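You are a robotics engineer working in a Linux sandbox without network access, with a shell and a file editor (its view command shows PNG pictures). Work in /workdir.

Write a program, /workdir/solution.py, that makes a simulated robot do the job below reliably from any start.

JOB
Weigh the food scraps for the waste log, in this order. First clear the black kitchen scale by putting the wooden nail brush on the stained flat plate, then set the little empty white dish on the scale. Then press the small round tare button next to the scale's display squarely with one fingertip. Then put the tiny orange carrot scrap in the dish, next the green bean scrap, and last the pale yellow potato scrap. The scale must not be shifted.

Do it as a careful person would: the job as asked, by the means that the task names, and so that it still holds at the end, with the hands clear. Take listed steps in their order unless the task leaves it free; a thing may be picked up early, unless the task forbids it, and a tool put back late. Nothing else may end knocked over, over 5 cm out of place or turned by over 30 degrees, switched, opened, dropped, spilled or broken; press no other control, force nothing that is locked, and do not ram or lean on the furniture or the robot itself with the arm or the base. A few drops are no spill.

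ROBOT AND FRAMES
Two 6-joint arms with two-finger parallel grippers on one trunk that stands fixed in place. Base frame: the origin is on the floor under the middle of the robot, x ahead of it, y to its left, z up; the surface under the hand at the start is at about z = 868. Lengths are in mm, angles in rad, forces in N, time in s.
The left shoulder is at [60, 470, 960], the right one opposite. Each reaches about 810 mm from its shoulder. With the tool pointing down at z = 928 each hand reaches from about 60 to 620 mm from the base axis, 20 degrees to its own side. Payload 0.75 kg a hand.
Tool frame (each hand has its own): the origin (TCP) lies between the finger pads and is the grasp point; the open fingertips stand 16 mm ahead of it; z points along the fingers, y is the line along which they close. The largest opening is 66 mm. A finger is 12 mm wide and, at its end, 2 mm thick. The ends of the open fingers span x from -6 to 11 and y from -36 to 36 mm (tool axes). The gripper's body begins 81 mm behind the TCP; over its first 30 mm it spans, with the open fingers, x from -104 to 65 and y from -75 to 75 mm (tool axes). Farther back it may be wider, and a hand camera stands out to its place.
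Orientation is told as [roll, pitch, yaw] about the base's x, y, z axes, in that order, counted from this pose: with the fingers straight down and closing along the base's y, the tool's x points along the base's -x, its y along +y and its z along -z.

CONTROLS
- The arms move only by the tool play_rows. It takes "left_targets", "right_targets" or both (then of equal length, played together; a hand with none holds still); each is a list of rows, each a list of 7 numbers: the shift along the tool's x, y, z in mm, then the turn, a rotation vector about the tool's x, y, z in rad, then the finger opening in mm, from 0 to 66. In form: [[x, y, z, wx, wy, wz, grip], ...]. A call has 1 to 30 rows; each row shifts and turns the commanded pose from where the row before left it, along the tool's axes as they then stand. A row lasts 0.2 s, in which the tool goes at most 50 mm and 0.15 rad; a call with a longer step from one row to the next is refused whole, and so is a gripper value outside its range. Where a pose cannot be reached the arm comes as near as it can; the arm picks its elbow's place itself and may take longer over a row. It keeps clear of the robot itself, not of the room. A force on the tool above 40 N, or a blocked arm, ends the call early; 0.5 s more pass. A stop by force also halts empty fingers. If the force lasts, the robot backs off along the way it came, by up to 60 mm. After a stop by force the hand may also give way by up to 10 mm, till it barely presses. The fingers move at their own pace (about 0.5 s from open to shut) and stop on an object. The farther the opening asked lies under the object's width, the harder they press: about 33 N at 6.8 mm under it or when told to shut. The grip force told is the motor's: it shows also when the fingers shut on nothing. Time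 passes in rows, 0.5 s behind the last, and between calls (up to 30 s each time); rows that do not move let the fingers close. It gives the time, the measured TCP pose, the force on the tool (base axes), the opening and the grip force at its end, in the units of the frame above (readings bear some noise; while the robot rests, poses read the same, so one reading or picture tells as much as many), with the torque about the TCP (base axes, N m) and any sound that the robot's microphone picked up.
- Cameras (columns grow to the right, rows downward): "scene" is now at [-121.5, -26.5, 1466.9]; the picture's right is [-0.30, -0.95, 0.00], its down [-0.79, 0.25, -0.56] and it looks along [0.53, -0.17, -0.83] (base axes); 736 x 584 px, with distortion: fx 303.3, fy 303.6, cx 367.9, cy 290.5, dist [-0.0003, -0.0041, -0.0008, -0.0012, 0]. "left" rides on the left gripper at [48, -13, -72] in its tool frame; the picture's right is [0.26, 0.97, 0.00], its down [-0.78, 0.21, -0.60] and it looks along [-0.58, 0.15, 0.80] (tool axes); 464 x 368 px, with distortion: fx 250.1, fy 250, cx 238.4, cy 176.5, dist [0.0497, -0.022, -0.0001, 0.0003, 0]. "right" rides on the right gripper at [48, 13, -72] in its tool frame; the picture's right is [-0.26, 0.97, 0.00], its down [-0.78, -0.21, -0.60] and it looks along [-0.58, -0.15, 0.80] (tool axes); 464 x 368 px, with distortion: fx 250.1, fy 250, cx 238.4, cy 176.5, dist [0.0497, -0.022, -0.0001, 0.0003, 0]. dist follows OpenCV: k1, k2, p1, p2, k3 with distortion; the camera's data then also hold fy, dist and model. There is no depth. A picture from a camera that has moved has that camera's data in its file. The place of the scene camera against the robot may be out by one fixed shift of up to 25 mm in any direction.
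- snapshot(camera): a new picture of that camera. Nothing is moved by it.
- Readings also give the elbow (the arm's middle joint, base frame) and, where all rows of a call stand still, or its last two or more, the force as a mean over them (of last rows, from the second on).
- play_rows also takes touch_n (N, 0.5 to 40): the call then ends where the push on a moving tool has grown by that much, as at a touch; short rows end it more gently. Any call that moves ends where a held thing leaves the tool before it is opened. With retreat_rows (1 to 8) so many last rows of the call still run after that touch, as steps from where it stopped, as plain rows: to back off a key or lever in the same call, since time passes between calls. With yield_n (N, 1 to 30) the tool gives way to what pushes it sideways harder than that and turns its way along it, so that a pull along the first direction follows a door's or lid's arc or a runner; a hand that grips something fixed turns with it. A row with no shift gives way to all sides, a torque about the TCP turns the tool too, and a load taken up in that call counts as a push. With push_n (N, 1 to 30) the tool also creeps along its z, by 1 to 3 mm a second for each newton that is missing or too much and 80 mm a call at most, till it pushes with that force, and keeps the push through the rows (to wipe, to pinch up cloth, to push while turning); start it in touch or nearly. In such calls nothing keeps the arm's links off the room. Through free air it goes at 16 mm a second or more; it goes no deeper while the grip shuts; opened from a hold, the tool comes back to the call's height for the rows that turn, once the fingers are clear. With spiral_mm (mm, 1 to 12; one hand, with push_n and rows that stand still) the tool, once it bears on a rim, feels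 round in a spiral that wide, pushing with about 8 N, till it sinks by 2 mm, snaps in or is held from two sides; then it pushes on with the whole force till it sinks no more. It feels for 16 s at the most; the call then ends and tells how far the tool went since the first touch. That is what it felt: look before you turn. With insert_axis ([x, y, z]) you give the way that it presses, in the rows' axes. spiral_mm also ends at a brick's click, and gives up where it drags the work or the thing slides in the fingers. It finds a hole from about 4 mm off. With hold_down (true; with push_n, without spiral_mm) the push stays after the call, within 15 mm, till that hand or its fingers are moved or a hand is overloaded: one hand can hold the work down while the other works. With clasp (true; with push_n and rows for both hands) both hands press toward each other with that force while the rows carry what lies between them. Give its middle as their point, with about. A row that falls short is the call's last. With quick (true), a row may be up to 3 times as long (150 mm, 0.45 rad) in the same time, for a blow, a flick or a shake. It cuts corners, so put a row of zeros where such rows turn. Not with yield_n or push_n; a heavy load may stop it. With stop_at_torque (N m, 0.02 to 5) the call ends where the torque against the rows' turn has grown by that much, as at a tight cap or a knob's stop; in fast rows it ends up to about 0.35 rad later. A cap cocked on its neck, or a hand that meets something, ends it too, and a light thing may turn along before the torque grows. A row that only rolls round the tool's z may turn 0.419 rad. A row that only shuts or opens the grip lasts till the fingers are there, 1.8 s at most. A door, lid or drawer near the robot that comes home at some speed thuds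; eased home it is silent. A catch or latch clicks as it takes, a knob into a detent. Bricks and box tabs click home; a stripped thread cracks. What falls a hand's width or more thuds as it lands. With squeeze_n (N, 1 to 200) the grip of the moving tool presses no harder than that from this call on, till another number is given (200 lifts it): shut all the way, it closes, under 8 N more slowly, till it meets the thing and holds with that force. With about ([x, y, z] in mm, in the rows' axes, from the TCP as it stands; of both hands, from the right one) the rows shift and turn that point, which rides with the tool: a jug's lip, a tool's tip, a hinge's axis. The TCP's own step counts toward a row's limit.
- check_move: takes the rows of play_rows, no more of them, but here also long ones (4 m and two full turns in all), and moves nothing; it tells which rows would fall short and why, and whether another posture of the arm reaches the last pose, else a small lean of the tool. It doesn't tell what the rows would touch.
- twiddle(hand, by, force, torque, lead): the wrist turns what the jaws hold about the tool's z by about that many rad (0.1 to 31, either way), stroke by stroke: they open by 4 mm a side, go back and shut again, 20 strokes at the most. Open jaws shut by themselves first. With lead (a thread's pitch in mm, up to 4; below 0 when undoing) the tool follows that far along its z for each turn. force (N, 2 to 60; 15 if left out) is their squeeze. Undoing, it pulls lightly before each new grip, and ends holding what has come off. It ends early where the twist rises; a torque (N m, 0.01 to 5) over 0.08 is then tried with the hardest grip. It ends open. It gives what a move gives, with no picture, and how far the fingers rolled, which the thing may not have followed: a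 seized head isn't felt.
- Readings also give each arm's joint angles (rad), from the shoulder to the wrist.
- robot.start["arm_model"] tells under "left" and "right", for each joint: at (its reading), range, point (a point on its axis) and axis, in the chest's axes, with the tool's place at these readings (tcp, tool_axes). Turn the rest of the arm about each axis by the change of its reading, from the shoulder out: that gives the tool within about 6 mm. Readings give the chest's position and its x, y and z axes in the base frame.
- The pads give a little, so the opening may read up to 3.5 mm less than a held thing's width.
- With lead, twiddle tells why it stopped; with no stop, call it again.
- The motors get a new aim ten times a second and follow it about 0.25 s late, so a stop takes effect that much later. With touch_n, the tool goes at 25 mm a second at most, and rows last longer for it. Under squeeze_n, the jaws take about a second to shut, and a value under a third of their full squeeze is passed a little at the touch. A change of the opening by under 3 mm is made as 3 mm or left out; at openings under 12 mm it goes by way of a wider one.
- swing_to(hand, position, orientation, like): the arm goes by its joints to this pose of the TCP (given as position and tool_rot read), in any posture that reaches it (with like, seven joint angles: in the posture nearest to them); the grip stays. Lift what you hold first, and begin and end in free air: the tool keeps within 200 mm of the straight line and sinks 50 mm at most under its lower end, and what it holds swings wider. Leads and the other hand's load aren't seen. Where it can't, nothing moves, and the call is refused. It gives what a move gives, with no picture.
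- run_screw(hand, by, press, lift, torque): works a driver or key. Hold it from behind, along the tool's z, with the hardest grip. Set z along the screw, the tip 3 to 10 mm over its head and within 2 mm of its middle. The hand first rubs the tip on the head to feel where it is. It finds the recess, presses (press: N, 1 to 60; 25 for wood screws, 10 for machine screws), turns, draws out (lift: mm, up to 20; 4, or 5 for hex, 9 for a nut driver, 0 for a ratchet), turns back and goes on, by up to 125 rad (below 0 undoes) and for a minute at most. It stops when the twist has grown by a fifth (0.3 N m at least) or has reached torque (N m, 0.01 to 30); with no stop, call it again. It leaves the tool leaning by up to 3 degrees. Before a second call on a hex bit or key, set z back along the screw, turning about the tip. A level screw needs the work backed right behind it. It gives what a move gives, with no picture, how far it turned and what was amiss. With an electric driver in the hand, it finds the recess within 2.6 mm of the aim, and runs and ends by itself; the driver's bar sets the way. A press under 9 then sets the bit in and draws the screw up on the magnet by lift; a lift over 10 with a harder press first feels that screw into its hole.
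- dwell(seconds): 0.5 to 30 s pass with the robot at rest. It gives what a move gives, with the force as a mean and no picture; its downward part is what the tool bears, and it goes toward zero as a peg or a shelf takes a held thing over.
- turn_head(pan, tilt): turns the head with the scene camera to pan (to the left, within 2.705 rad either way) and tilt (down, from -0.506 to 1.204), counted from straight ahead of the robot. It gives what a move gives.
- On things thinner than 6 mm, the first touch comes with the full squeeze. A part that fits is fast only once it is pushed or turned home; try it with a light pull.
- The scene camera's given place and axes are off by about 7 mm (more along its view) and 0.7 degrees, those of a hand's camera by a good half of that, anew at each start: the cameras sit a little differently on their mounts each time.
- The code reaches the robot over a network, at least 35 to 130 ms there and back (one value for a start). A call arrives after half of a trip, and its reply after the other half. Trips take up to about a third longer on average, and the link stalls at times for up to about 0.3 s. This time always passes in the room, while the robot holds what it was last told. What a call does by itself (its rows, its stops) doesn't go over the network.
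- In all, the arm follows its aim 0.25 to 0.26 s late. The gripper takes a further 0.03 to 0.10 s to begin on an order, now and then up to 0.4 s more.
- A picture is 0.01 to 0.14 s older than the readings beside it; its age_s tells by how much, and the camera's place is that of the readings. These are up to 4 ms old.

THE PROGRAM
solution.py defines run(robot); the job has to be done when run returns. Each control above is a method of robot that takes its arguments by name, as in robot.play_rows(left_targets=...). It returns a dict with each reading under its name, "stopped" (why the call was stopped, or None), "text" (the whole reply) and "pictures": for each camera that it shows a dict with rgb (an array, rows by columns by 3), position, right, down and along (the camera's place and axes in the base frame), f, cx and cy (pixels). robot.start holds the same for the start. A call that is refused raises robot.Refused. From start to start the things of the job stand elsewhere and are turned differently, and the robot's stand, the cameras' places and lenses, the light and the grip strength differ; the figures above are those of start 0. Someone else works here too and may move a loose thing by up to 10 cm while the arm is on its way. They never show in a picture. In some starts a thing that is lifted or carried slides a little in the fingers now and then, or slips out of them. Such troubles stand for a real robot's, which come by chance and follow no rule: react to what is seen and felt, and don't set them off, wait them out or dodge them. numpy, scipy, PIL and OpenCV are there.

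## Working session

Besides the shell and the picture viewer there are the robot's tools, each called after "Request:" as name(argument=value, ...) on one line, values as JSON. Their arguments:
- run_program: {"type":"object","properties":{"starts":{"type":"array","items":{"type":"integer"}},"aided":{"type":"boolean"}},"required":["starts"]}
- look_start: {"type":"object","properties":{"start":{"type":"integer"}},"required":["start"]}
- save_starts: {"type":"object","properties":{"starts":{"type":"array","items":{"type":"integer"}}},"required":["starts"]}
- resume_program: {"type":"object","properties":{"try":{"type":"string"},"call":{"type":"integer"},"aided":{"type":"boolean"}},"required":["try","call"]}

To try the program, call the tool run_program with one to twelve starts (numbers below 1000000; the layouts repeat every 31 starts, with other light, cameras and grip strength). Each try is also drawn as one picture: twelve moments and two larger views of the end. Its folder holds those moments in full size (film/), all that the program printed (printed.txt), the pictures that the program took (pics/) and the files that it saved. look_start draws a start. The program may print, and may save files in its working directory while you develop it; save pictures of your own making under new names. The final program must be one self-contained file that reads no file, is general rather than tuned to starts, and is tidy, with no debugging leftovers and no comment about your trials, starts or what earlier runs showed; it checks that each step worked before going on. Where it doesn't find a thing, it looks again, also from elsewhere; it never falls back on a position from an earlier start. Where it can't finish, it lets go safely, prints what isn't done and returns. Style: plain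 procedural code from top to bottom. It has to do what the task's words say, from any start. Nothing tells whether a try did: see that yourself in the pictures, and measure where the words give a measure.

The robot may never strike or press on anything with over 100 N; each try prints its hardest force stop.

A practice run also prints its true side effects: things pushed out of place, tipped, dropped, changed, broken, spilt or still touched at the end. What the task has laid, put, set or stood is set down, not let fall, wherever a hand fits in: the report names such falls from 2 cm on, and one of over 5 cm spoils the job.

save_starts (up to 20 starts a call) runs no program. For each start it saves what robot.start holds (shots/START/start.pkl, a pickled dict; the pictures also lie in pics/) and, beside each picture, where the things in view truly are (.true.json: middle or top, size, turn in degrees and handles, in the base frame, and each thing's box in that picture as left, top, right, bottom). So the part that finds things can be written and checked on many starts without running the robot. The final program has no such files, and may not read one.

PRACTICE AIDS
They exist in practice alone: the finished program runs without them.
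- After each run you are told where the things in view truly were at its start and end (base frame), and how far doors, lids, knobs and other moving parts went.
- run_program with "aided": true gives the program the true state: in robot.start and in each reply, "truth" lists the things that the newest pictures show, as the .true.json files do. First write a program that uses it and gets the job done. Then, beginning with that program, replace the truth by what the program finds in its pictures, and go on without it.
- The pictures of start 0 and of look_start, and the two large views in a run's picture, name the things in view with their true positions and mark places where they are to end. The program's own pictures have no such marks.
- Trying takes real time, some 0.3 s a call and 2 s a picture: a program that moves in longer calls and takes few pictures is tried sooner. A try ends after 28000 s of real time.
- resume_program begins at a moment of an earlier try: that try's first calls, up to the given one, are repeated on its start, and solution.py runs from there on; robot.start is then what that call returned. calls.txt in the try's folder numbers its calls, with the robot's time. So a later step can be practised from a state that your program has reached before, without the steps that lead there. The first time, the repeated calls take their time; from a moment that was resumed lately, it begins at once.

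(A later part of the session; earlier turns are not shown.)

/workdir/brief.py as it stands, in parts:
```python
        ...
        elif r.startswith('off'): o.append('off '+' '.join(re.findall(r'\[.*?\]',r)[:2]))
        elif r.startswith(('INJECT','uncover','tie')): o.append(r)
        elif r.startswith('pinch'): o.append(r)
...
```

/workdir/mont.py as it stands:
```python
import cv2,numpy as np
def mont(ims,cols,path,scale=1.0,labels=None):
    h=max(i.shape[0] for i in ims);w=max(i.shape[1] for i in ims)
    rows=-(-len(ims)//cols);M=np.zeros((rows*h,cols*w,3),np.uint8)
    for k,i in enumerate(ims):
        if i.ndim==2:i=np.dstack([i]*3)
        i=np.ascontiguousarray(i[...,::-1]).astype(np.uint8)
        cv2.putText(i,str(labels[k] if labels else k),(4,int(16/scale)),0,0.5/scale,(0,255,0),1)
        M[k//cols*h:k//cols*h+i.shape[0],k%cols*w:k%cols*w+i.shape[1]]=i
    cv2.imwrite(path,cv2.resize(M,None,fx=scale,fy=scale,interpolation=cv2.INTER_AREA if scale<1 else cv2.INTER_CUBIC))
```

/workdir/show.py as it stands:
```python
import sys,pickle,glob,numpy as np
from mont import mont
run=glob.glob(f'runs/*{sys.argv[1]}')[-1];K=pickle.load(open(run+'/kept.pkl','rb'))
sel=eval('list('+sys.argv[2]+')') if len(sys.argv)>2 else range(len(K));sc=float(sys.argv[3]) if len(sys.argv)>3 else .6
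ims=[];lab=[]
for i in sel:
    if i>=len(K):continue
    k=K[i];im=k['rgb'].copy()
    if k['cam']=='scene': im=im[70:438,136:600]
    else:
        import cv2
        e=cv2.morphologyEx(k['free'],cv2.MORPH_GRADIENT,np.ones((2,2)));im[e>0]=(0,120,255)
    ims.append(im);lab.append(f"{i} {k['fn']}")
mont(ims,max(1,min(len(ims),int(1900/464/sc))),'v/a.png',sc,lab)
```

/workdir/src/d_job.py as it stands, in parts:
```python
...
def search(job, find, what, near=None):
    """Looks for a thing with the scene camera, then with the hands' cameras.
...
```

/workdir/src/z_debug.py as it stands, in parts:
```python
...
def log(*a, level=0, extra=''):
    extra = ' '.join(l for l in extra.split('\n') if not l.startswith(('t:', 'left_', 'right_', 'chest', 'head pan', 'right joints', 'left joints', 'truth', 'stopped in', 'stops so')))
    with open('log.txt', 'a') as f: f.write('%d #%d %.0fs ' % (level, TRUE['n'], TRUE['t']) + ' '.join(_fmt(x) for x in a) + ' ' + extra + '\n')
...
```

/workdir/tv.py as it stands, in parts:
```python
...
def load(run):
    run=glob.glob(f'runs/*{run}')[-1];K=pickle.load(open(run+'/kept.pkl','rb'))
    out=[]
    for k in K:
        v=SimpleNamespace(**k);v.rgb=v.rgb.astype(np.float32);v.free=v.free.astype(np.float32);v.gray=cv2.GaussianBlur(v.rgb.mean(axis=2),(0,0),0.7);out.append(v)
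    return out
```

Request:
run_program(starts=[36,22,10,5,14,27], aided=true)

```text
start 36: the program ran to its end; ended at 530 s after 320 calls; force stops 0; side effects: peel was dropped, not set down; carrot scrap was let fall 6 cm into its place; picture: runs/026_start36/film.png
truly, at the start (base frame, mm): nail brush middle [330.0, 20.0, 903.0], turned -84.0 degrees; used plate middle [583.0, 60.0, 878.0], turned 94.0 degrees; tablet dish middle [395.0, 315.0, 883.0], turned 175.0 degrees; kitchen scale pan top [330.0, 20.0, 886.0], turned -84.0 degrees; kitchen scale tare button middle [233.0, -46.0, 887.0], slid to -0.0 (shut 0.0, open 2.0); carrot scrap middle [340.0, -125.0, 871.0], turned -26.0 degrees; bean scrap middle [364.0, -207.0, 871.0], turned -109.0 degrees; potato scrap middle [394.0, -224.0, 871.0], turned -65.0 degrees; kitchen scale middle [312.0, 18.0, 877.0], turned -84.0 degrees; dial middle [290.0, -233.0, 916.0], turned to 0.0 degrees (shut 0.0, open 355.0); kitchen timer middle [290.0, -233.0, 885.0], turned -90.0 degrees; top bench drawer unit drawer middle [468.0, 200.0, 744.0], slid to 0.0 (shut 0.0, open 475.0)
truly, at the end (base frame, mm): nail brush middle [589.0, 58.0, 891.0], turned -36.0 degrees; used plate middle [583.0, 60.0, 878.0], turned 94.0 degrees; tablet dish middle [336.0, 31.0, 901.0], turned 140.0 degrees; kitchen scale pan top [330.0, 20.0, 886.0], turned -84.0 degrees; kitchen scale tare button middle [233.0, -46.0, 887.0], slid to -0.0 (shut 0.0, open 2.0); bean scrap middle [364.0, -207.0, 871.0], turned -109.0 degrees; potato scrap middle [394.0, -224.0, 871.0], turned -65.0 degrees; kitchen scale middle [312.0, 18.0, 877.0], turned -84.0 degrees; dial middle [290.0, -233.0, 916.0], turned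 to 0.0 degrees (shut 0.0, open 355.0); kitchen timer middle [290.0, -233.0, 885.0], turned -90.0 degrees
truly, parts that move: kitchen scale tare button slides from 0 (shut) to 2 (open) mm: -0 at the start, -0 to 2 on the way, -0 at the end; dial turns from 0 (shut) to 355 (open) degrees: 0 at the start, 0 to 0 on the way, 0 at the end; top bench drawer unit drawer slides from 0 (shut) to 475 (open) mm: 0 at the start, 0 to 0 on the way, 0 at the end; second bench drawer unit drawer slides from 0 (shut) to 475 (open) mm: 0 at the start, 0 to 0 on the way, 0 at the end; red stop button slides from 0 (shut) to 4 (open) mm: -0 at the start, -0 to -0 on the way, -0 at the end; green wash button slides from 0 (shut) to 4 (open) mm: -0 at the start, -0 to -0 on the way, -0 at the end; belt switch turns from 0 (shut) to 50 (open) degrees: 0 at the start, 0 to 0 on the way, 0 at the end; left bench cupboard door turns from 0 (shut) to 108 (open) degrees: 0 at the start, 0 to 0 on the way, 0 at the end
Stopped: the carrot scrap does not get into the dish. Not done: carrot scrap in the dish, bean scrap in the dish, potato scrap in the dish, last check.

start 22: the program ran to its end; ended at 703 s after 531 calls; force stops 0; side effects: none; picture: runs/026_start22/film.png
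truly, at the start (base frame, mm): nail brush middle [380.0, 16.0, 903.0], turned -95.0 degrees; used plate middle [600.0, -9.0, 878.0], turned -90.0 degrees; tablet dish middle [422.0, 218.0, 883.0], turned -149.0 degrees; kitchen scale pan top [380.0, 16.0, 886.0], turned -95.0 degrees; kitchen scale tare button middle [272.0, -31.0, 887.0], slid to -0.0 (shut 0.0, open 2.0); carrot scrap middle [285.0, -198.0, 871.0], turned -67.0 degrees; bean scrap middle [427.0, -280.0, 871.0], turned -160.0 degrees; potato scrap middle [392.0, -244.0, 871.0], turned 59.0 degrees; kitchen scale middle [362.0, 17.0, 877.0], turned -95.0 degrees; dial middle [340.0, -289.0, 916.0], turned to 0.0 degrees (shut 0.0, open 355.0); kitchen timer middle [340.0, -289.0, 885.0], turned -90.0 degrees; top bench drawer unit drawer middle [518.0, 150.0, 744.0], slid to 0.0 (shut 0.0, open 475.0)
truly, at the end (base frame, mm): nail brush middle [589.0, -9.0, 891.0], turned -138.0 degrees; used plate middle [600.0, -9.0, 878.0], turned -90.0 degrees; tablet dish middle [384.0, 23.0, 901.0], turned -166.0 degrees; kitchen scale pan top [380.0, 16.0, 886.0], turned -95.0 degrees; kitchen scale tare button middle [272.0, -31.0, 887.0], slid to -0.0 (shut 0.0, open 2.0); carrot scrap middle [401.0, 21.0, 897.0], turned -16.0 degrees; bean scrap middle [380.0, 12.0, 897.0], turned 53.0 degrees; potato scrap middle [383.0, 40.0, 897.0], turned -121.0 degrees; kitchen scale middle [362.0, 17.0, 877.0], turned -95.0 degrees; dial middle [340.0, -289.0, 916.0], turned to 0.0 degrees (shut 0.0, open 355.0); kitchen timer middle [340.0, -289.0, 885.0], turned -90.0 degrees
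truly, parts that move: kitchen scale tare button slides from 0 (shut) to 2 (open) mm: -0 at the start, -0 to 2 on the way, -0 at the end; dial turns from 0 (shut) to 355 (open) degrees: 0 at the start, 0 to 0 on the way, 0 at the end; top bench drawer unit drawer slides from 0 (shut) to 475 (open) mm: 0 at the start, 0 to 0 on the way, 0 at the end; second bench drawer unit drawer slides from 0 (shut) to 475 (open) mm: 0 at the start, 0 to 0 on the way, 0 at the end; red stop button slides from 0 (shut) to 4 (open) mm: -0 at the start, -0 to -0 on the way, -0 at the end; green wash button slides from 0 (shut) to 4 (open) mm: -0 at the start, -0 to -0 on the way, -0 at the end; left bench cupboard door turns from 0 (shut) to 108 (open) degrees: 0 at the start, 0 to 0 on the way, 0 at the end
Done: the brush is on the plate, the scale is tared and the three scraps are in the dish.

start 10: the program ran to its end; ended at 679 s after 463 calls; force stops 0; side effects: none; picture: runs/026_start10/film.png
truly, at the start (base frame, mm): nail brush middle [348.0, 22.0, 903.0], turned -90.0 degrees; used plate middle [605.0, 40.0, 878.0], turned 102.0 degrees; tablet dish middle [381.0, 270.0, 883.0], turned 101.0 degrees; kitchen scale pan top [348.0, 22.0, 886.0], turned -90.0 degrees; kitchen scale tare button middle [244.0, -33.0, 887.0], slid to -0.0 (shut 0.0, open 2.0); carrot scrap middle [446.0, -157.0, 871.0], turned -57.0 degrees; bean scrap middle [299.0, -170.0, 871.0], turned 119.0 degrees; kitchen scale middle [330.0, 22.0, 877.0], turned -90.0 degrees; dial middle [290.0, -258.0, 916.0], turned to 0.0 degrees (shut 0.0, open 355.0); kitchen timer middle [290.0, -258.0, 885.0], turned -90.0 degrees; top bench drawer unit drawer middle [468.0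, 150.0, 744.0], slid to 0.0 (shut 0.0, open 475.0)
truly, at the end (base frame, mm): nail brush middle [599.0, 37.0, 891.0], turned -38.0 degrees; used plate middle [605.0, 40.0, 878.0], turned 102.0 degrees; tablet dish middle [350.0, 17.0, 901.0], turned 74.0 degrees; kitchen scale pan top [348.0, 22.0, 886.0], turned -90.0 degrees; kitchen scale tare button middle [244.0, -33.0, 887.0], slid to -0.0 (shut 0.0, open 2.0); carrot scrap middle [365.0, 24.0, 897.0], turned 57.0 degrees; bean scrap middle [344.0, 8.0, 897.0], turned -122.0 degrees; potato scrap middle [344.0, 36.0, 897.0], turned -122.0 degrees; kitchen scale middle [330.0, 22.0, 877.0], turned -90.0 degrees; dial middle [290.0, -258.0, 916.0], turned to 0.0 degrees (shut 0.0, open 355.0); kitchen timer middle [290.0, -258.0, 885.0], turned -90.0 degrees
truly, parts that move: kitchen scale tare button slides from 0 (shut) to 2 (open) mm: -0 at the start, -0 to 2 on the way, -0 at the end; dial turns from 0 (shut) to 355 (open) degrees: 0 at the start, 0 to 0 on the way, 0 at the end; top bench drawer unit drawer slides from 0 (shut) to 475 (open) mm: 0 at the start, 0 to 0 on the way, 0 at the end; second bench drawer unit drawer slides from 0 (shut) to 475 (open) mm: 0 at the start, 0 to 0 on the way, 0 at the end; green wash button slides from 0 (shut) to 4 (open) mm: -0 at the start, -0 to -0 on the way, -0 at the end; red stop button slides from 0 (shut) to 4 (open) mm: -0 at the start, -0 to -0 on the way, -0 at the end; belt switch turns from 0 (shut) to 50 (open) degrees: 0 at the start, 0 to 0 on the way, 0 at the end; main switch turns from 0 (shut) to 90 (open) degrees: 0 at the start, 0 to 0 on the way, 0 at the end
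Done: the brush is on the plate, the scale is tared and the three scraps are in the dish.

start 5: the program ran to its end; ended at 530 s after 360 calls; force stops 0; side effects: none; picture: runs/026_start5/film.png
truly, at the start (base frame, mm): nail brush middle [330.0, 20.0, 903.0], turned -84.0 degrees; used plate middle [583.0, 60.0, 878.0], turned 94.0 degrees; tablet dish middle [395.0, 315.0, 883.0], turned 175.0 degrees; kitchen scale pan top [330.0, 20.0, 886.0], turned -84.0 degrees; kitchen scale tare button middle [233.0, -46.0, 887.0], slid to -0.0 (shut 0.0, open 2.0); carrot scrap middle [340.0, -125.0, 871.0], turned -26.0 degrees; bean scrap middle [364.0, -207.0, 871.0], turned -109.0 degrees; potato scrap middle [394.0, -224.0, 871.0], turned -65.0 degrees; kitchen scale middle [312.0, 18.0, 877.0], turned -84.0 degrees; dial middle [290.0, -233.0, 916.0], turned to 0.0 degrees (shut 0.0, open 355.0); kitchen timer middle [290.0, -233.0, 885.0], turned -90.0 degrees; top bench drawer unit drawer middle [468.0, 200.0, 744.0], slid to 0.0 (shut 0.0, open 475.0)
truly, at the end (base frame, mm): nail brush middle [588.0, 64.0, 891.0], turned -37.0 degrees; used plate middle [583.0, 60.0, 878.0], turned 94.0 degrees; tablet dish middle [343.0, 22.0, 901.0], turned 145.0 degrees; kitchen scale pan top [330.0, 20.0, 886.0], turned -84.0 degrees; kitchen scale tare button middle [233.0, -46.0, 887.0], slid to -0.0 (shut 0.0, open 2.0); carrot scrap middle [359.0, 25.0, 897.0], turned -114.0 degrees; bean scrap middle [345.0, 7.0, 897.0], turned 57.0 degrees; potato scrap middle [340.0, 41.0, 897.0], turned 149.0 degrees; kitchen scale middle [312.0, 18.0, 877.0], turned -84.0 degrees; dial middle [290.0, -233.0, 916.0], turned to 0.0 degrees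 (shut 0.0, open 355.0); kitchen timer middle [290.0, -233.0, 885.0], turned -90.0 degrees
truly, parts that move: kitchen scale tare button slides from 0 (shut) to 2 (open) mm: -0 at the start, -0 to 2 on the way, -0 at the end; dial turns from 0 (shut) to 355 (open) degrees: 0 at the start, 0 to 0 on the way, 0 at the end; top bench drawer unit drawer slides from 0 (shut) to 475 (open) mm: 0 at the start, 0 to 0 on the way, 0 at the end; second bench drawer unit drawer slides from 0 (shut) to 475 (open) mm: 0 at the start, 0 to 0 on the way, 0 at the end; red stop button slides from 0 (shut) to 4 (open) mm: -0 at the start, -0 to -0 on the way, -0 at the end; green wash button slides from 0 (shut) to 4 (open) mm: -0 at the start, -0 to -0 on the way, -0 at the end; belt switch turns from 0 (shut) to 50 (open) degrees: 0 at the start, 0 to 0 on the way, 0 at the end; left bench cupboard door turns from 0 (shut) to 108 (open) degrees: 0 at the start, 0 to 0 on the way, 0 at the end
Done: the brush is on the plate, the scale is tared and the three scraps are in the dish.

start 14: the program ran to its end; ended at 877 s after 649 calls; force stops 0; side effects: peel was dropped, not set down; potato scrap was let fall 7 cm into its place; picture: runs/026_start14/film.png
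truly, at the start (base frame, mm): nail brush middle [337.0, 56.0, 903.0], turned -86.0 degrees; used plate middle [550.0, 83.0, 878.0], turned -90.0 degrees; tablet dish middle [358.0, 293.0, 883.0], turned 27.0 degrees; kitchen scale pan top [337.0, 56.0, 886.0], turned -86.0 degrees; kitchen scale tare button middle [237.0, -6.0, 887.0], slid to -0.0 (shut 0.0, open 2.0); carrot scrap middle [209.0, -91.0, 871.0], turned 8.0 degrees; bean scrap middle [406.0, -188.0, 871.0], turned 133.0 degrees; potato scrap middle [345.0, -195.0, 871.0], turned 111.0 degrees; kitchen scale middle [319.0, 55.0, 877.0], turned -86.0 degrees; dial middle [290.0, -197.0, 916.0], turned to 0.0 degrees (shut 0.0, open 355.0); kitchen timer middle [290.0, -197.0, 885.0], turned -90.0 degrees; top bench drawer unit drawer middle [468.0, 200.0, 744.0], slid to 0.0 (shut 0.0, open 475.0)
truly, at the end (base frame, mm): nail brush middle [553.0, 85.0, 891.0], turned -39.0 degrees; used plate middle [550.0, 83.0, 878.0], turned -90.0 degrees; tablet dish middle [329.0, 56.0, 901.0], turned -6.0 degrees; kitchen scale pan top [337.0, 56.0, 886.0], turned -86.0 degrees; kitchen scale tare button middle [237.0, -6.0, 887.0], slid to -0.0 (shut 0.0, open 2.0); carrot scrap middle [351.0, 69.0, 897.0], turned -123.0 degrees; bean scrap middle [329.0, 57.0, 897.0], turned 62.0 degrees; potato scrap middle [255.0, -37.0, 871.0], turned -91.0 degrees; kitchen scale middle [319.0, 55.0, 877.0], turned -86.0 degrees; dial middle [290.0, -197.0, 916.0], turned to 0.0 degrees (shut 0.0, open 355.0); kitchen timer middle [290.0, -197.0, 885.0], turned -90.0 degrees
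truly, parts that move: kitchen scale tare button slides from 0 (shut) to 2 (open) mm: -0 at the start, -0 to 2 on the way, -0 at the end; dial turns from 0 (shut) to 355 (open) degrees: 0 at the start, 0 to 0 on the way, 0 at the end; top bench drawer unit drawer slides from 0 (shut) to 475 (open) mm: 0 at the start, 0 to 0 on the way, 0 at the end; second bench drawer unit drawer slides from 0 (shut) to 475 (open) mm: 0 at the start, 0 to 0 on the way, 0 at the end; red stop button slides from 0 (shut) to 4 (open) mm: -0 at the start, -0 to -0 on the way, -0 at the end; green wash button slides from 0 (shut) to 4 (open) mm: -0 at the start, -0 to -0 on the way, -0 at the end; belt switch turns from 0 (shut) to 50 (open) degrees: 0 at the start, 0 to 0 on the way, 0 at the end; left bench cupboard door turns from 0 (shut) to 108 (open) degrees: 0 at the start, 0 to 0 on the way, 0 at the end
Stopped: the potato scrap does not get into the dish. Not done: potato scrap in the dish, last check.

start 27: the program ran to its end; ended at 690 s after 418 calls; force stops 0; side effects: bean scrap was let fall 4 cm into its place; picture: runs/026_start27/film.png
truly, at the start (base frame, mm): nail brush middle [300.0, 41.0, 903.0], turned -94.0 degrees; used plate middle [597.0, 110.0, 878.0], turned -60.0 degrees; tablet dish middle [311.0, 342.0, 883.0], turned -79.0 degrees; kitchen scale pan top [300.0, 41.0, 886.0], turned -94.0 degrees; kitchen scale tare button middle [193.0, -7.0, 887.0], slid to -0.0 (shut 0.0, open 2.0); carrot scrap middle [420.0, -186.0, 871.0], turned -108.0 degrees; bean scrap middle [421.0, -116.0, 871.0], turned 38.0 degrees; potato scrap middle [394.0, -76.0, 871.0], turned -152.0 degrees; kitchen scale middle [282.0, 42.0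, 877.0], turned -94.0 degrees; dial middle [290.0, -216.0, 916.0], turned to 0.0 degrees (shut 0.0, open 355.0); kitchen timer middle [290.0, -216.0, 885.0], turned -90.0 degrees; top bench drawer unit drawer middle [468.0, 300.0, 744.0], slid to 0.0 (shut 0.0, open 475.0)
truly, at the end (base frame, mm): nail brush middle [604.0, 108.0, 891.0], turned -33.0 degrees; used plate middle [597.0, 110.0, 878.0], turned -60.0 degrees; tablet dish middle [305.0, 43.0, 901.0], turned -110.0 degrees; kitchen scale pan top [300.0, 41.0, 886.0], turned -94.0 degrees; kitchen scale tare button middle [193.0, -7.0, 887.0], slid to -0.0 (shut 0.0, open 2.0); carrot scrap middle [325.0, 47.0, 897.0], turned 67.0 degrees; kitchen scale middle [282.0, 42.0, 877.0], turned -94.0 degrees; dial middle [290.0, -216.0, 916.0], turned to 0.0 degrees (shut 0.0, open 355.0); kitchen timer middle [290.0, -216.0, 885.0], turned -90.0 degrees
truly, parts that move: kitchen scale tare button slides from 0 (shut) to 2 (open) mm: -0 at the start, -0 to 2 on the way, -0 at the end; dial turns from 0 (shut) to 355 (open) degrees: 0 at the start, 0 to 0 on the way, 0 at the end; top bench drawer unit drawer slides from 0 (shut) to 475 (open) mm: 0 at the start, 0 to 0 on the way, 0 at the end; second bench drawer unit drawer slides from 0 (shut) to 475 (open) mm: 0 at the start, 0 to 0 on the way, 0 at the end; red stop button slides from 0 (shut) to 4 (open) mm: -0 at the start, -0 to -0 on the way, -0 at the end; green wash button slides from 0 (shut) to 4 (open) mm: -0 at the start, -0 to -0 on the way, -0 at the end; belt switch turns from 0 (shut) to 50 (open) degrees: 0 at the start, 0 to 0 on the way, 0 at the end; left bench cupboard door turns from 0 (shut) to 108 (open) degrees: 0 at the start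, 0 to 0 on the way, 0 at the end
Stopped: the bean scrap does not get into the dish. Not done: bean scrap in the dish, potato scrap in the dish, last check.
```

```bash
cd /workdir && sed -i "s/elif r.startswith(('INJECT','uncover','tie')): o.append(r)/elif r.startswith(('INJECT','uncover','tie EDGE')): o.append(r.replace('tie ',''))/" brief.py && python3 brief.py 026 | sed -E 's/ BP.*text [0-9.]+//' | cut -c1-2600
```

```text
026_start10 | SP r sl0./20. room 48.16 | zf -5.10 | off [-3.3 -0.7] [-3.9 -0.1] | zf 0.03 | off [ 0.2 -0.3] [0. 0.1] | pinch 10.40 | INJECT carrot 3.28 | SP r sl10./20. room 28.32 | zf 1.95 | off [ 0.1 -0.3] [-0.4 -0.1] | pinch 9.20 | SP r sl0./10. room 13.72 | zf -1.94 | off [-2.6 0.2] [-2.8 0.5] | zf 0.20 | off [ 0.8 -1.1] [ 0.1 -0.5] | pinch 9.40 | INJECT bean 11.57 | SP r sl0./10. room 18.01 | zf 0.40 | off [-0.8 -0.5] [-1.4 -0.3] | pinch 8.60 | SP r sl-10./20. room 13.53 | zf -1.98 | off [ 0.1 -1.5] [ 0.3 -2. ] | pinch 16.20 | #381 SLIP z947.7 | INJECT potato 7.52 | SP r sl0./20. room 29.38 | zf 1.48 | off [ 2.9 -0.8] [ 2.3 -0.6] | zf -0.36 | off [-0.2 -0.3] [-0.8 -0.2] | pinch 10.20

026_start14 | SP r sl0./20. room 22.00 | zf -2.46 | off [-1.3 0. ] [-1.6 -0.3] | pinch 9.90 | INJECT carrot 3.58 | SP r sl-28./20. room 11.63 | zf -2.41 | off [-2.7 -3.6] [-2.7 -4.7] | zf -0.15 | off [0.7 1.8] [0.6 0.8] | pinch 10.40 | SP r sl0./10. room 24.54 | zf 1.46 | off [3.3 2. ] [3.8 1.8] | zf -0.11 | off [-2.8 -2. ] [-2.5 -2.3] | zf -0.10 | off [1.4 0.7] [1.6 0.7] | pinch 9.10 | INJECT bean 7.80 | SP r sl0./10. room 39.00 | zf 0.50 | off [ 0.6 -1.3] [ 0.2 -1.4] | pinch 9.00 | SP r sl-35./20. room 3.69 | zf -3.25 | off [-2.2 -1.9] [-2.3 -2.7] | pinch 14.00 | #426 SLIP z898.4 | INJECT potato 6.21 | SP r sl-35./20. room 1.73 | zf 0.17 | off [-0.6 -1.9] [-0.8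 -2.9] | pinch 15.70 | #479 SLIP z952.7 | EDGE potato d 16.9 z 871.0 ang -4 | SP r sl42./20. room 5.49 | zf 4.02 | off [26.6 2. ] [26.7 2.1] | zf 0.49 | off [-0.7 -0.5] [-0.7 -0.1] | pinch 0.00 | EDGE potato d 2.3 z 871.0 ang 85 | SP l sl10./0. room -6.40 | EDGE potato d 2.3 z 871.0 ang 85 | SP r sl-10./20. room -4.54 | zf -19.71 | EDGE potato d 2.3 z 871.0 ang 85 | SP l sl10./0. room -6.19 | EDGE potato d 2.3 z 871.0 ang 85 | SP l sl20./0. room -6.67 | #592 scrap seen 20 None | EDGE potato d 2.3 z 871.0 ang 85 | SP r sl-10./20. room -4.92 | zf -19.70 | EDGE potato d 2.3 z 871.0 ang 85 | SP l sl10./0. room -6.59 | EDGE potato d 2.3 z 871.0 ang 85 | SP r sl-10./20. room -4.85 | zf -19.70

026_start22 | SP r sl0./20. room 20.00 | zf -2.11 | off [-1.6 -0.3] [-2.3 -0.8] | pinch 9.30 | INJECT carrot 10.51 | EDGE carrot d 15.4 z 871.0 ang 18 | SP r sl20./20. room 4.79 | zf -3.33 | off [7.3 1.2] [6.3 0.7] | zf 0.09 | off [-0.9 -0.7] [-1.4 -0.9] | pinch 16.10 | SP r sl0./10. room 9.47 | zf 3.82 | off [ 2.4 -1.3] [ 2.3 -1.8] | zf 0.20 | off [-1.8 1.9] [-1.8 1.3] | pinch 9.90 | INJECT bean 7.32 | EDGE bean s d 24.7 z 871.0 ang 65 | SP r sl35./10. room 7.13 | #276 scrap seen 0 None | SP r sl0./10. room 20.91 | zf -1.26 | off [-2.4 2. ] [-2.5 1.6] | zf 0.09 | off [-0.4 1.2] [-1.1 1. ] | pinch 9.30 | SP r sl-20./20. room 13.49 | zf 2.45 | off [-3.1 2. ] [-3.3 1.9] | zf -0.11 | off [-0.2 -0.3] [-0.4 -0.3] | pinch 9.90 | INJECT potato 7.33 | SP r sl0./20. room 14.00 | zf -1.66 | off [-0.2 0.3] [-0.9 0.4] | pinch 10.50

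026_start27 | EDGE potato d 24.9 z 871.0 ang 32 | SP r sl0./20. room 38.57 | zf -2.47 | off [-0.3 1.6] [-0.6 0.9] | pinch 9.60 | INJECT carrot 4.49 | EDGE potato d 24.9 z 871.0 ang 32 | SP r sl20./20. room 12.85 | zf -2.23 | off [-6.4 0.6] [-7.6 0.6] | zf -0.41 | off [ 1. -1.8] [ 0.2 -2. ] | pinch 5.20 | EDGE potato d 24.9 z 871.0 ang 32 | SP r sl0./10. room 14.32 | zf 2.50 | off [2.7 0.9] [2.9 0.3] | zf 0.22 | off [ 0.4 -3.7] [ 0.2 -4.4] | zf -0.20 | off [1.4 1.9] [1.1 1.3] | pinch 8.60 | INJECT bean 7.27 | EDGE bean s d -2.2 z 871.0 ang -7 | EDGE potato d 24.9 z 871.0 ang 32 | SP r sl0./10. room 9.00 | EDGE bean s d -2.2 z 871.0 ang -7 | EDGE potato d 24.9 z 871.0 ang 32 | SP r sl0./10. room 9.00 | EDGE bean s d -2.2 z 871.0 ang -7 | EDGE potato d 24.9 z 871.0 ang 32 | SP r sl0./10. room 9.00 | EDGE bean s d -2.2 z 871.0 ang -7 | EDGE potato d 24.9 z 871.0 ang 32 | SP r sl0./10. room 9.00 | EDGE bean s d -2.2 z 871.0 ang -7 | EDGE potato d 24.9 z 871.0 ang 32 | SP r sl0./10. room 9.00 | EDGE bean s d -2.2 z 871.0 ang -7 | EDGE potato d 24.9 z 871.0 ang 32 | SP r sl0./10. room 9.00 | EDGE bean s d -2.2 z 871.0 ang -7 | EDGE potato d 24.9 z 871.0 ang 32 | SP r sl0./10. room 9.00 | EDGE bean s d -2.2 z 871.0 ang -7 | EDGE potato d 24.9 z 871.0 ang 32 | SP r sl0./10. room 9.00 | EDGE bean s d -2.2 z 871.0 ang -7 | EDGE potato d 24.9 z 871.0 ang 32 | SP r sl0./10. room 9.00

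026_start36 | SP r sl0./10. room 22.00 | zf -3.77 | off [-0.7 -1.3] [-0.8 -1.4] | pinch 9.50 | INJECT carrot 11.61 | EDGE carrot d -8.4 z 873.0 ang 12 | SP r sl-10./10. room -6.47 | #158 scrap seen 20 None | EDGE carrot d -8.4 z 873.0 ang 12 | SP r sl-10./10. room -6.53 | #177 scrap seen 20 None | EDGE carrot d -8.4 z 873.0 ang 12 | SP r sl-10./10. room -6.22 | #196 scrap seen 20 None | EDGE carrot d -8.4 z 873.0 ang 12 | SP r sl-10./10. room -7.06 | #215 scrap seen 20 None | EDGE carrot d -8.4 z 873.0 ang 12 | SP r sl-10./10. room -6.97 | #234 scrap seen 20 None | EDGE carrot d -8.4 z 873.0 ang 12 | SP r sl-10./10. room -6.71 | #253 scrap seen 20 None | EDGE carrot d -8.4 z 873.0 ang 12 | SP r sl-10./10. room -7.01 | #272 scrap seen 20 None | EDGE carrot d -8.4 z 873.0 ang 12 | SP r sl-10./10. room -7.15 | #291 scrap seen 20 None | uncover right 98.88 8.24 23.83

026_start5 | SP r sl0./20. room 22.00 | zf -4.16 | off [-0.2 1.8] [-0.1 1.6] | pinch 10.10 | INJECT carrot 4.16 | SP r sl0./20. room 11.04 | zf -0.22 | off [1.3 1.3] [1. 0.7] | pinch 9.80 | SP r sl-10./10. room 9.47 | zf 0.99 | off [1.2 2.3] [1.1 1.6] | pinch 15.70 | #220 SLIP z943.8 | INJECT bean 7.54 | SP r sl0./10. room 7.00 | zf -1.49 | off [1.6 0.5] [ 1.3 -0. ] | pinch 9.80 | SP r sl0./20. room 19.21 | zf -0.09 | off [-1.1 -1.7] [-0. -0.9] | pinch 10.10 | INJECT potato 4.43 | EDGE potato d 23.9 z 871.0 ang 6 | SP r sl0./20. room 11.77 | zf 0.49 | off [ 0.1 -2.2] [ 0. -2.1] | pinch 16.10
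```

```bash
cd /workdir && cat > /tmp/s.py <<'EOF'
import glob,re
rows=[]
for d in sorted(glob.glob('runs/0[12]*')):
    try: L=open(d+'/log.txt').read().split('\n')
    except: continue
    cur=None;plan=None
    for l in L:
        p=l.split(' ',3)
        if len(p)<4: continue
        r=p[3]
        if r.startswith('scrap plan'): plan=re.search(r'\[(.*?)\]',r)[1].split();cur=None
        if r.startswith('pinch '):
            try: cur=dict(d=d[5:],w=float(r.split()[1]),t=float(p[2][:-1]),slip=None,plan=plan,inj=False);rows.append(cur)
            except: pass
        elif cur and 'left the tool' in r and cur['slip'] is None: cur['slip']=(re.findall(r'\[(.*?)\]',r)[0].split()[2],float(p[2][:-1])-cur['t'])
        elif cur and r.startswith('INJECT'): cur['inj']=True;cur=None
        elif cur and r.startswith('release at'): cur['rel']=r;cur=None
for lo,hi in ((4,7.5),(7.5,11.5),(11.5,14.5),(14.5,20)):
    s=[r for r in rows if lo<r['w']<=hi]
    print(lo,hi,len(s),sum(r['slip'] is not None for r in s))
for r in rows:
    if r['slip'] or r['w']>11.5: print(r['d'],r['w'],r['slip'],r['plan'],r['inj'])
EOF
python3 /tmp/s.py
```

```text
4 7.5 12 3
7.5 11.5 220 27
11.5 14.5 11 5
14.5 20 36 4
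012_start1 10.6 ('936.9', 7.0) ['18.2', '-162.2', '0.', '20.'] False
012_start1 6.3 ('899.', 3.0) ['70.2', '80.6', '0.', '20.'] False
012_start1 8.8 ('935.3', 6.0) ['70.1', '76.2', '0.', '20.'] False
012_start1 9.7 ('956.6', 7.0) ['43.', '45.6', '0.', '0.'] False
012_start1 9.5 ('912.6', 17.0) ['-24.6', '145.8', '0.', '0.'] False
012_start2 10.2 ('920.9', 10.0) ['106.2', '113.4', '0.', '10.'] False
012_start5 9.4 ('920.7', 13.0) ['-22.2', '149.2', '0.', '20.'] False
012_start5 14.7 None ['13.', '55.', '0.', '10.'] False
012_start8 16.0 None ['91.6', '158.', '0.', '28.'] False
012_start8 13.1 None ['-20.6', '145.4', '0.', '20.'] False
013_start0 8.7 ('919.1', 10.0) ['72.8', '75.3', '0.', '20.'] False
013_start26 13.4 ('911.6', 17.0) ['-93.2', '125.5', '0.', '0.'] False
013_start7 14.6 None ['-18.', '158.8', '0.', '20.'] False
014_start12 12.0 None ['83.5', '45.7', '0.', '28.'] False
014_start12 9.7 ('908.', 3.0) ['27.9', '-162.8', '20.', '28.'] False
014_start14 9.8 ('949.8', 7.0) ['7.5', '-175.3', '0.', '20.'] False
014_start14 9.1 ('903.8', 2.0) ['163.5', '110.5', '20.', '20.'] False
014_start14 9.8 ('954.4', 13.0) ['0.9', '-180.', '-20.', '20.'] False
014_start25 15.0 None ['-27.9', '137.7', '0.', '0.'] False
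014_start26 12.7 None ['-93.', '142.2', '0.', '0.'] False
015_start11 16.4 None ['45.4', '142.2', '0.', '10.'] False
015_start13 9.9 ('947.9', 6.0) ['108.6', '105.6', '0.', '20.'] False
015_start17 25.4 None ['9.', '-166.5', '0.', '20.'] False
015_start17 9.9 ('947.2', 8.0) ['9.', '-165.2', '0.', '20.'] False
016_start10 6.2 ('901.5', 2.0) ['-58.9', '100.4', '-10.', '20.'] False
016_start18 16.0 None ['107.7', '-164.3', '10.', '10.'] False
016_start18 16.4 None ['-56.8', '-145.3', '-28.', '20.'] False
016_start19 15.6 None ['60.2', '127.3', '20.', '20.'] False
017_start10 13.6 ('913.4', 2.0) ['126.5', '77.5', '35.', '20.'] False
017_start10 14.4 ('919.5', 2.0) ['84.9', '170.8', '20.', '10.'] False
017_start10 14.0 None ['85.6', '170.5', '20.', '10.'] False
017_start10 14.2 None ['85.9', '155.7', '20.', '10.'] False
017_start10 11.8 None ['86.2', '147.6', '10.', '10.'] False
017_start10 8.4 ('923.4', 2.0) ['86.7', '138.2', '20.', '10.'] False
017_start10 15.4 None ['0.3', '84.8', '0.', '20.'] True
017_start10 10.0 ('945.4', 7.0) ['-51.9', '140.5', '-10.', '20.'] False
017_start20 16.2 None ['46.2', '143.7', '0.', '20.'] True
017_start20 15.4 None ['60.', '143.4', '20.', '20.'] False
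017_start21 15.8 None ['-65.2', '-147.3', '-10.', '10.'] False
017_start21 16.0 None ['94.3', '-167.8', '0.', '20.'] True
017_start22 15.8 None ['-67.7', '-148.4', '-20.', '20.'] False
018_start15 9.4 ('944.7', 6.0) ['99.9', '107.7', '0.', '0.'] False
018_start24 10.8 ('910.9', 2.0) ['-69.3', '80.8', '20.', '0.'] False
018_start9 10.4 ('947.3', 9.0) ['-81.4', '104.3', '0.', '28.'] False
018_start9 8.7 ('927.1', 2.0) ['95.5', '97.6', '28.', '28.'] False
023_start10 9.2 ('917.2', 2.0) ['125.1', '133.1', '20.', '20.'] False
023_start10 6.4 ('928.', 2.0) ['-52.1', '127.9', '-20.', '20.'] False
023_start15 16.4 None ['96.1', '-173.9', '28.', '10.'] False
023_start15 10.9 ('934.9', 2.0) ['-34.7', '55.3', '0.', '10.'] False
023_start19 12.0 ('922.7', 2.0) ['-55.9', '-137.9', '-28.', '20.'] False
023_start22 15.5 None ['-35.3', '54.7', '-20.', '10.'] False
023_start4 16.3 None ['-53.2', '-143.2', '10.', '0.'] False
023_start4 16.0 None ['-1.5', '88.5', '-20.', '20.'] True
023_start9 9.8 ('948.3', 8.0) ['-75.', '105.', '0.', '28.'] True
023_start9 9.2 ('942.7', 2.0) ['-59.9', '120.1', '10.', '0.'] False
024_start1 16.4 None ['135.5', '63.5', '28.', '10.'] False
024_start1 16.0 None ['-50.7', '-140.7', '0.', '10.'] False
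024_start1 16.4 None ['119.8', '-150.2', '0.', '20.'] False
024_start10 9.2 ('939.5', 3.0) ['122.8', '122.8', '0.', '20.'] True
024_start10 16.0 None ['-8.7', '81.3', '-10.', '20.'] True
024_start13 16.2 None ['131.2', '49.2', '20.', '20.'] False
024_start13 15.8 None ['74.6', '164.6', '35.', '10.'] False
024_start13 16.2 None ['124.7', '-145.3', '10.', '20.'] False
024_start19 16.1 ('909.7', 22.0) ['-152.3', '125.7', '-35.', '0.'] False
024_start19 25.2 None ['-46.5', '133.5', '0.', '20.'] False
024_start22 16.1 None ['-55.8', '-145.8', '-20.', '20.'] False
024_start22 15.2 None ['-60.7', '47.3', '-28.', '20.'] False
025_start36 10.1 ('946.7', 6.0) ['-22.8', '157.2', '0.', '20.'] False
025_start37 9.4 ('926.3', 2.0) ['64.2', '64.2', '-28.', '20.'] False
025_start39 16.2 None ['-113.', '149.', '10.', '10.'] False
025_start42 16.3 None ['51.9', '141.9', '-10.', '10.'] False
025_start45 16.0 None ['19.4', '109.4', '-35.', '20.'] False
025_start49 9.4 ('947.9', 6.0) ['-27.6', '152.4', '0.', '20.'] False
026_start10 16.2 ('947.7', 7.0) ['-10.8', '79.2', '-10.', '20.'] True
026_start14 14.0 ('898.4', 2.0) ['19.', '109.', '-35.', '20.'] True
026_start14 15.7 ('952.7', 10.0) ['13.3', '103.3', '-35.', '20.'] False
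026_start22 16.1 None ['84.1', '-167.9', '20.', '20.'] False
026_start5 15.7 ('943.8', 7.0) ['-18.4', '71.6', '-10.', '10.'] True
026_start5 16.1 None ['104.6', '-165.4', '0.', '20.'] False
```

```bash
cd /workdir && grep -nE "^0" runs/026_start14/log.txt | awk -F'#' '{split($2,a," "); if (a[1]>=395 && a[1]<=545) print}' | cut -c1-260; grep -E " pic " runs/026_start14/log.txt | awk -F'#' '{split($2,a," "); if (a[1]>=395 && a[1]<=545) print}' | cut -d' ' -f2,5,7 | tr '\n' ';'
```

```text
583:0 #396 482s in dish [('carrot', array([20.5, 10.5]), 25, 0.63), ('bean', array([-2.4, -2.4]), 80, 0.45)] true [array([23., 13.]), array([0., 1.])] 
587:0 #398 488s dish e[2.  2.3] 886.00 off pan 7.24 
589:0 #399 488s dish e[2.2 2.3] 886.00 off pan 7.08 
594:0 #402 494s scraps potato e[-1.3  1.2] 0.42 108.71 
598:0 #404 496s nearby [('potato', 'e[-1.4  0.1]', 109)] 
599:0 #404 496s scrap plan right [ 19. 109. -35.  20.] reach 51.58 14.80 room 3.69 6.64 
606:0 #408 502s scrap seen 20 (e[-2.4  2. ] (16.77 10.34) 43.14 0.43) 
610:0 #410 505s scrap seen 0 (e[-1.8  0.2] (16.72 10.70) 43.01 0.43) 
623:0 #421 515s touch right at 885.2 in 889.91 867.91 steps [ 1.6  1.3  1.2  1.9  1.2  0.1  0.1 -0. ] trail 11.54 push 17.00 7.80 
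624:0 #421 515s z fix -3.25 1.00 
627:0 #423 515s off [-2.2 -1.9] [-2.3 -2.7] (16.16 10.84) 
629:0 #424 518s pinch 14.00 
631:0 #426 520s play right 13 [ 361.6 -188.7  898.4] [0. 0. 0.] [-0.8, -1.2, 0.5] 0.40 stopped in row 3 (right hand): the held thing left the tool; the commanded pose is now the measured one 
634:0 #427 522s INJECT potato 6.21 
642:0 #432 530s in dish [('carrot', array([18.2,  8.6]), 25, 0.63), ('bean', array([-4.2, -4. ]), 80, 0.45)] true [array([23., 13.]), array([0., 1.])] 
646:0 #434 536s dish e[2.3 2.2] 886.00 off pan 6.95 
654:0 #439 544s scraps potato e[-1.3  0.6] 0.41 104.11 
658:0 #441 546s nearby [('potato', 'e[-1.7 -0.8]', 103)] 
659:0 #441 546s scrap plan right [ 13.3 103.3 -35.   20. ] reach 57.91 13.83 room 1.73 6.64 
666:0 #445 552s scrap seen 20 (e[-1.2  1.6] (16.58 10.36) 42.85 0.42) 
670:0 #447 554s scrap seen 0 (e[-1.1  0.5] (16.48 10.55) 43.11 0.42) 
696:0 #471 573s touch right at 882.0 in 889.91 867.91 steps [ 0.2  1.2  1.   0.5  0.6  0.3 -0.  -0. ] trail 12.09 push 14.40 inf 
697:0 #471 573s z fix 0.17 -2.25 
700:0 #473 574s off [-0.6 -1.9] [-0.8 -2.9] (16.27 10.79) 
702:0 #474 576s pinch 15.70 
704:0 #475 576s way [array([ 361.6, -140.5,  958.7]), array([ 361.6, -140.5,  944.7]), array([330.1,  87.4, 947.9])] 
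711:0 #479 586s play right 18 [348.    2.4 952.7] [0. 0. 0.] [-0.3, 1.9, 0.2] 0.00 stopped in row 11 (right hand): the held thing left the tool; the commanded pose is now the measured one 
719:0 #484 592s in dish [('carrot', array([18.1,  8.9]), 25, 0.63), ('bean', array([-4.3, -3.8]), 80, 0.45)] true [array([23., 13.]), array([0., 1.])] 
723:0 #486 598s dish e[1.9 2.1] 886.00 off pan 7.29 
725:0 #487 598s scraps potato e[4.8 2.3] 0.33 177.52 
729:0 #489 606s tie (0.48 [-3.8  2.9  2. ] [-0.2 -1.2 -0.4]) 
730:0 #489 606s tie EDGE potato d 16.9 z 871.0 ang -4 
731:0 #489 606s nearby [('carrot', 'e[0.3 0.7]', 46), ('bean', 'e[-0.1 -0.5]', 56), ('potato', 'e[-0.5  1.1]', 179)] 
732:0 #489 606s scrap plan right [ 88.6 178.6  42.   20. ] reach 219.87 16.19 room 5.49 6.64 
739:0 #493 613s scrap seen 20 (e[-5.7 -3.9] (15.08 8.10) 43.73 0.41) 
743:0 #495 615s scrap seen 0 (e[-7.  -6.5] (14.62 7.36) 43.30 0.41) 
763:0 #513 629s touch right at 881.3 in 893.44 871.44 steps [ 1.2  0.9  1.4  1.9  1.   0.3 -0.  -0. ] trail 13.55 push 11.70 5.90 
764:0 #513 629s z fix 4.02 -2.08 
767:0 #515 630s off [26.6  2. ] [26.7  2.1] (15.50 6.82) 
773:0 #518 633s scrap seen 20 (e[-5.7  1.3] (15.71 8.33) 43.56 0.42) 
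777:0 #520 636s scrap seen 0 (e[-5.4  0.3] (15.44 8.03) 43.17 0.41) 
795:0 #536 649s touch right at 884.8 in 893.44 871.44 steps [ 1.5  1.6  1.5  1.3  2.  -0.1  0.2 -0. ] trail 12.92 push 11.60 6.00 
796:0 #536 649s z fix 0.49 1.94 
799:0 #538 650s off [-0.7 -0.5] [-0.7 -0.1] (14.98 7.17) 
801:0 #539 652s pinch 0.00 
811:0 #545 665s dish e[2.2 2.2] 886.00 off pan 7.03 
#396 71 seen_in_dish;#398 72 search;#399 73 search;#400 74 search;#402 75 search;#404 76 scraps_around;#408 77 straddle_scrap;#410 78 straddle_scrap;#423 79 take_scrap;#425 80 take_scrap;#432 81 seen_in_dish;#434 82 search;#435 83 search;#437 84 search;#439 85 search;#441 86 scraps_around;#445 87 straddle_scrap;#447 88 straddle_scrap;#473 89 take_scrap;#475 90 take_scrap;#484 91 seen_in_dish;#486 92 search;#487 93 search;#489 94 scraps_around;#493 95 straddle_scrap;#495 96 straddle_scrap;#515 97 take_scrap;#518 98 straddle_scrap;#520 99 straddle_scrap;#538 100 take_scrap;#540 101 take_scrap;#545 102 search;
```

```bash
cd /workdir && python3 show.py 026_start14 "[93,94,95,96,97,98,99,100,101]" 1.0 && python3 - <<'EOF'
import pickle,numpy as np
K=pickle.load(open('/workdir/runs/026_start14/kept.pkl','rb'))
for i in (94,97,100,101,102):
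    k=K[i];print(i,k['truth']['potato scrap']['centre'],k['truth']['potato scrap']['yaw'],np.round(k['pivot']+k['offset'],1))
EOF
```

```text
94 [249.0, -52.0, 871.0] 180.0 [ 254.6  -52.8 1032.3]
97 [249.0, -52.0, 871.0] 180.0 [244.8 -81.8 884.6]
100 [249.0, -52.0, 871.0] 180.0 [244.1 -54.7 884.9]
101 [255.0, -37.0, 871.0] -91.0 [243.4 -55.  884.5]
102 [255.0, -37.0, 871.0] -91.0 [-118.2  -13.4 1482.6]
```

View /workdir/v/a.png

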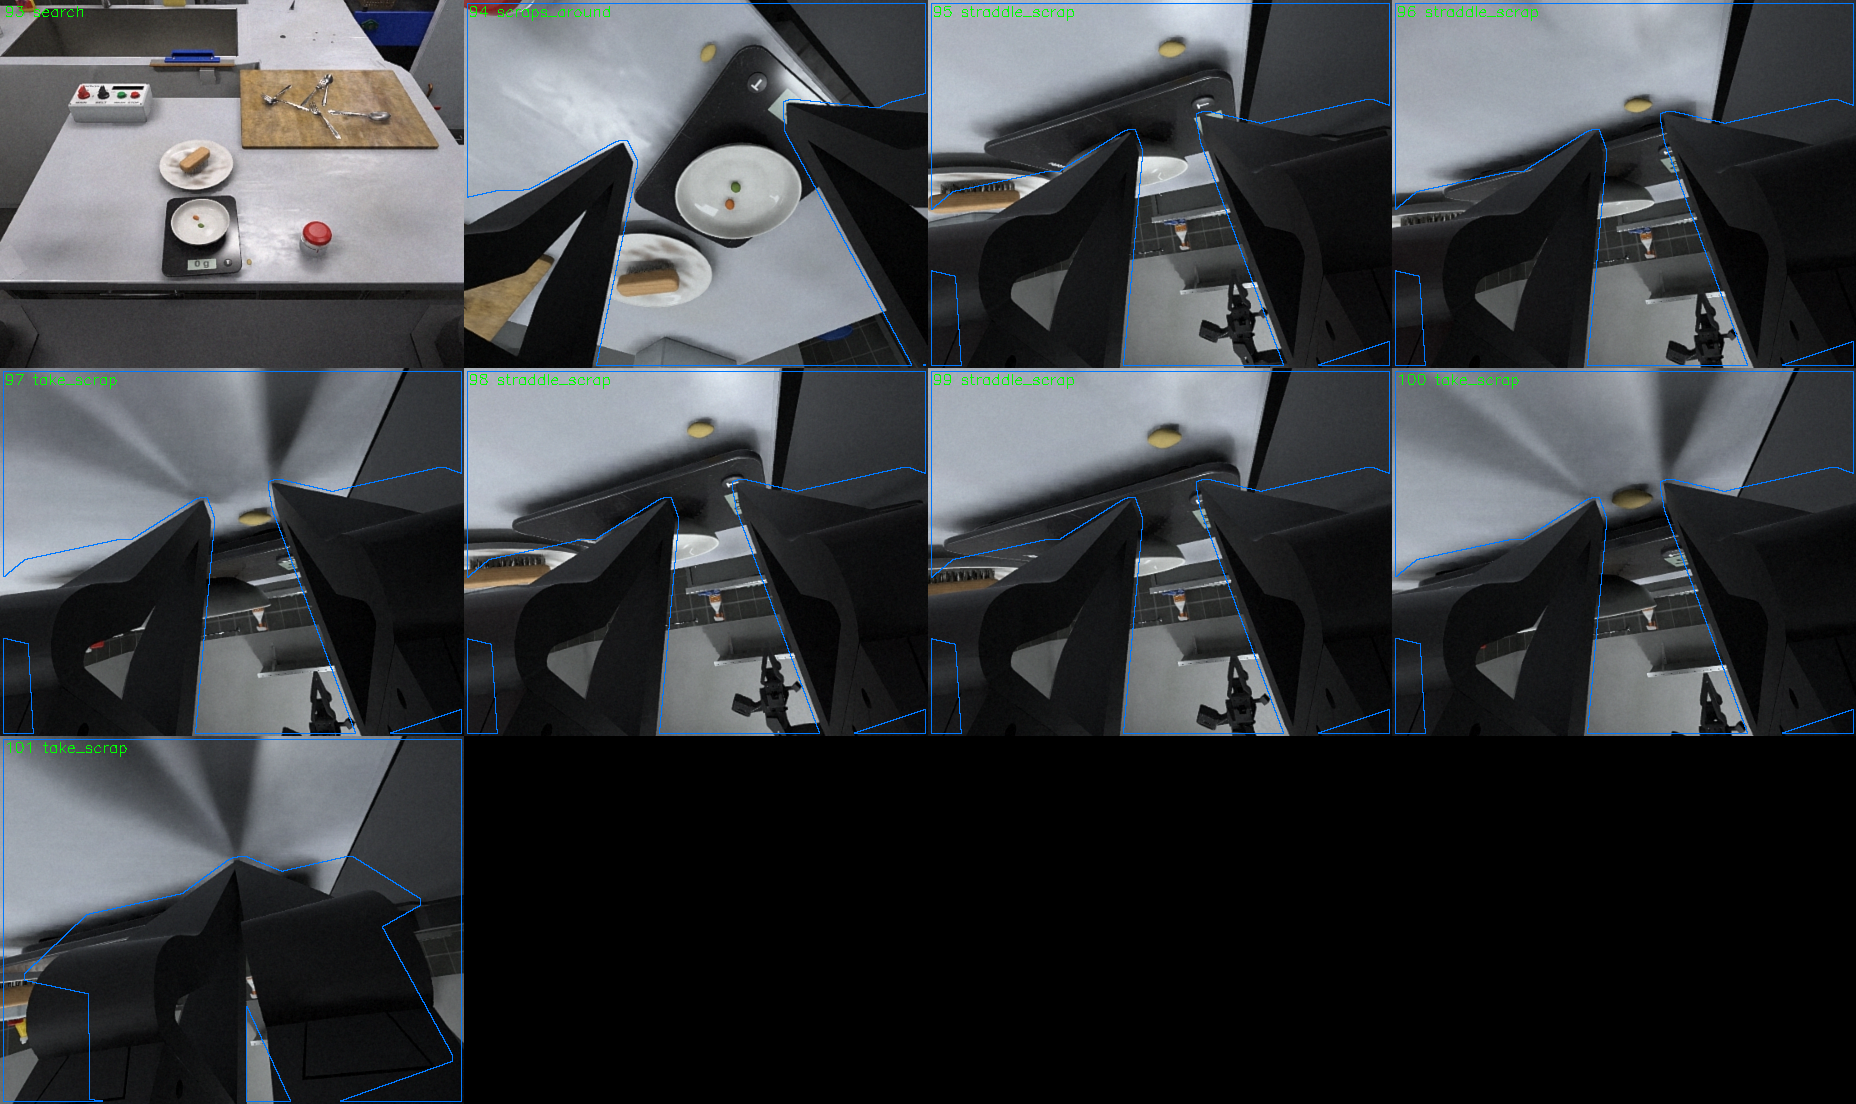

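```bash
cd /workdir && cat >> /tmp/s.py <<'EOF'
print('----')
import collections,numpy as np
T=collections.defaultdict(lambda:[0,0])
for r in rows:
    if r['d']<'016' : continue
    y,s,sl,_=map(float,r['plan']);a=abs((y-s+90)%180-90)
    k=('side' if a<20 else 'end' if a>70 else 'askew',sl)
    bad=not(4<r['w']<20) or (r['slip'] is not None and r['slip'][1]<=3.1)
    T[k][0]+=1;T[k][1]+=bad
for k in sorted(T): print(k,T[k])
EOF
python3 /tmp/s.py | sed -n '/----/,$p'
```

```text
----
('askew', -20.0) [1, 0]
('askew', -10.0) [3, 2]
('askew', 0.0) [1, 1]
('askew', 10.0) [5, 1]
('askew', 20.0) [5, 2]
('askew', 35.0) [1, 1]
('askew', 42.0) [1, 1]
('end', -35.0) [4, 1]
('end', -28.0) [3, 1]
('end', -20.0) [4, 0]
('end', -10.0) [5, 0]
('end', 0.0) [17, 10]
('end', 10.0) [4, 0]
('end', 20.0) [6, 2]
('end', 28.0) [2, 0]
('end', 35.0) [1, 0]
('end', 42.0) [1, 1]
('side', -35.0) [1, 0]
('side', -28.0) [3, 1]
('side', -20.0) [6, 2]
('side', -10.0) [10, 1]
('side', 0.0) [119, 4]
('side', 10.0) [12, 1]
('side', 20.0) [10, 4]
('side', 28.0) [3, 2]
('side', 35.0) [2, 0]
('side', 42.0) [5, 1]
```

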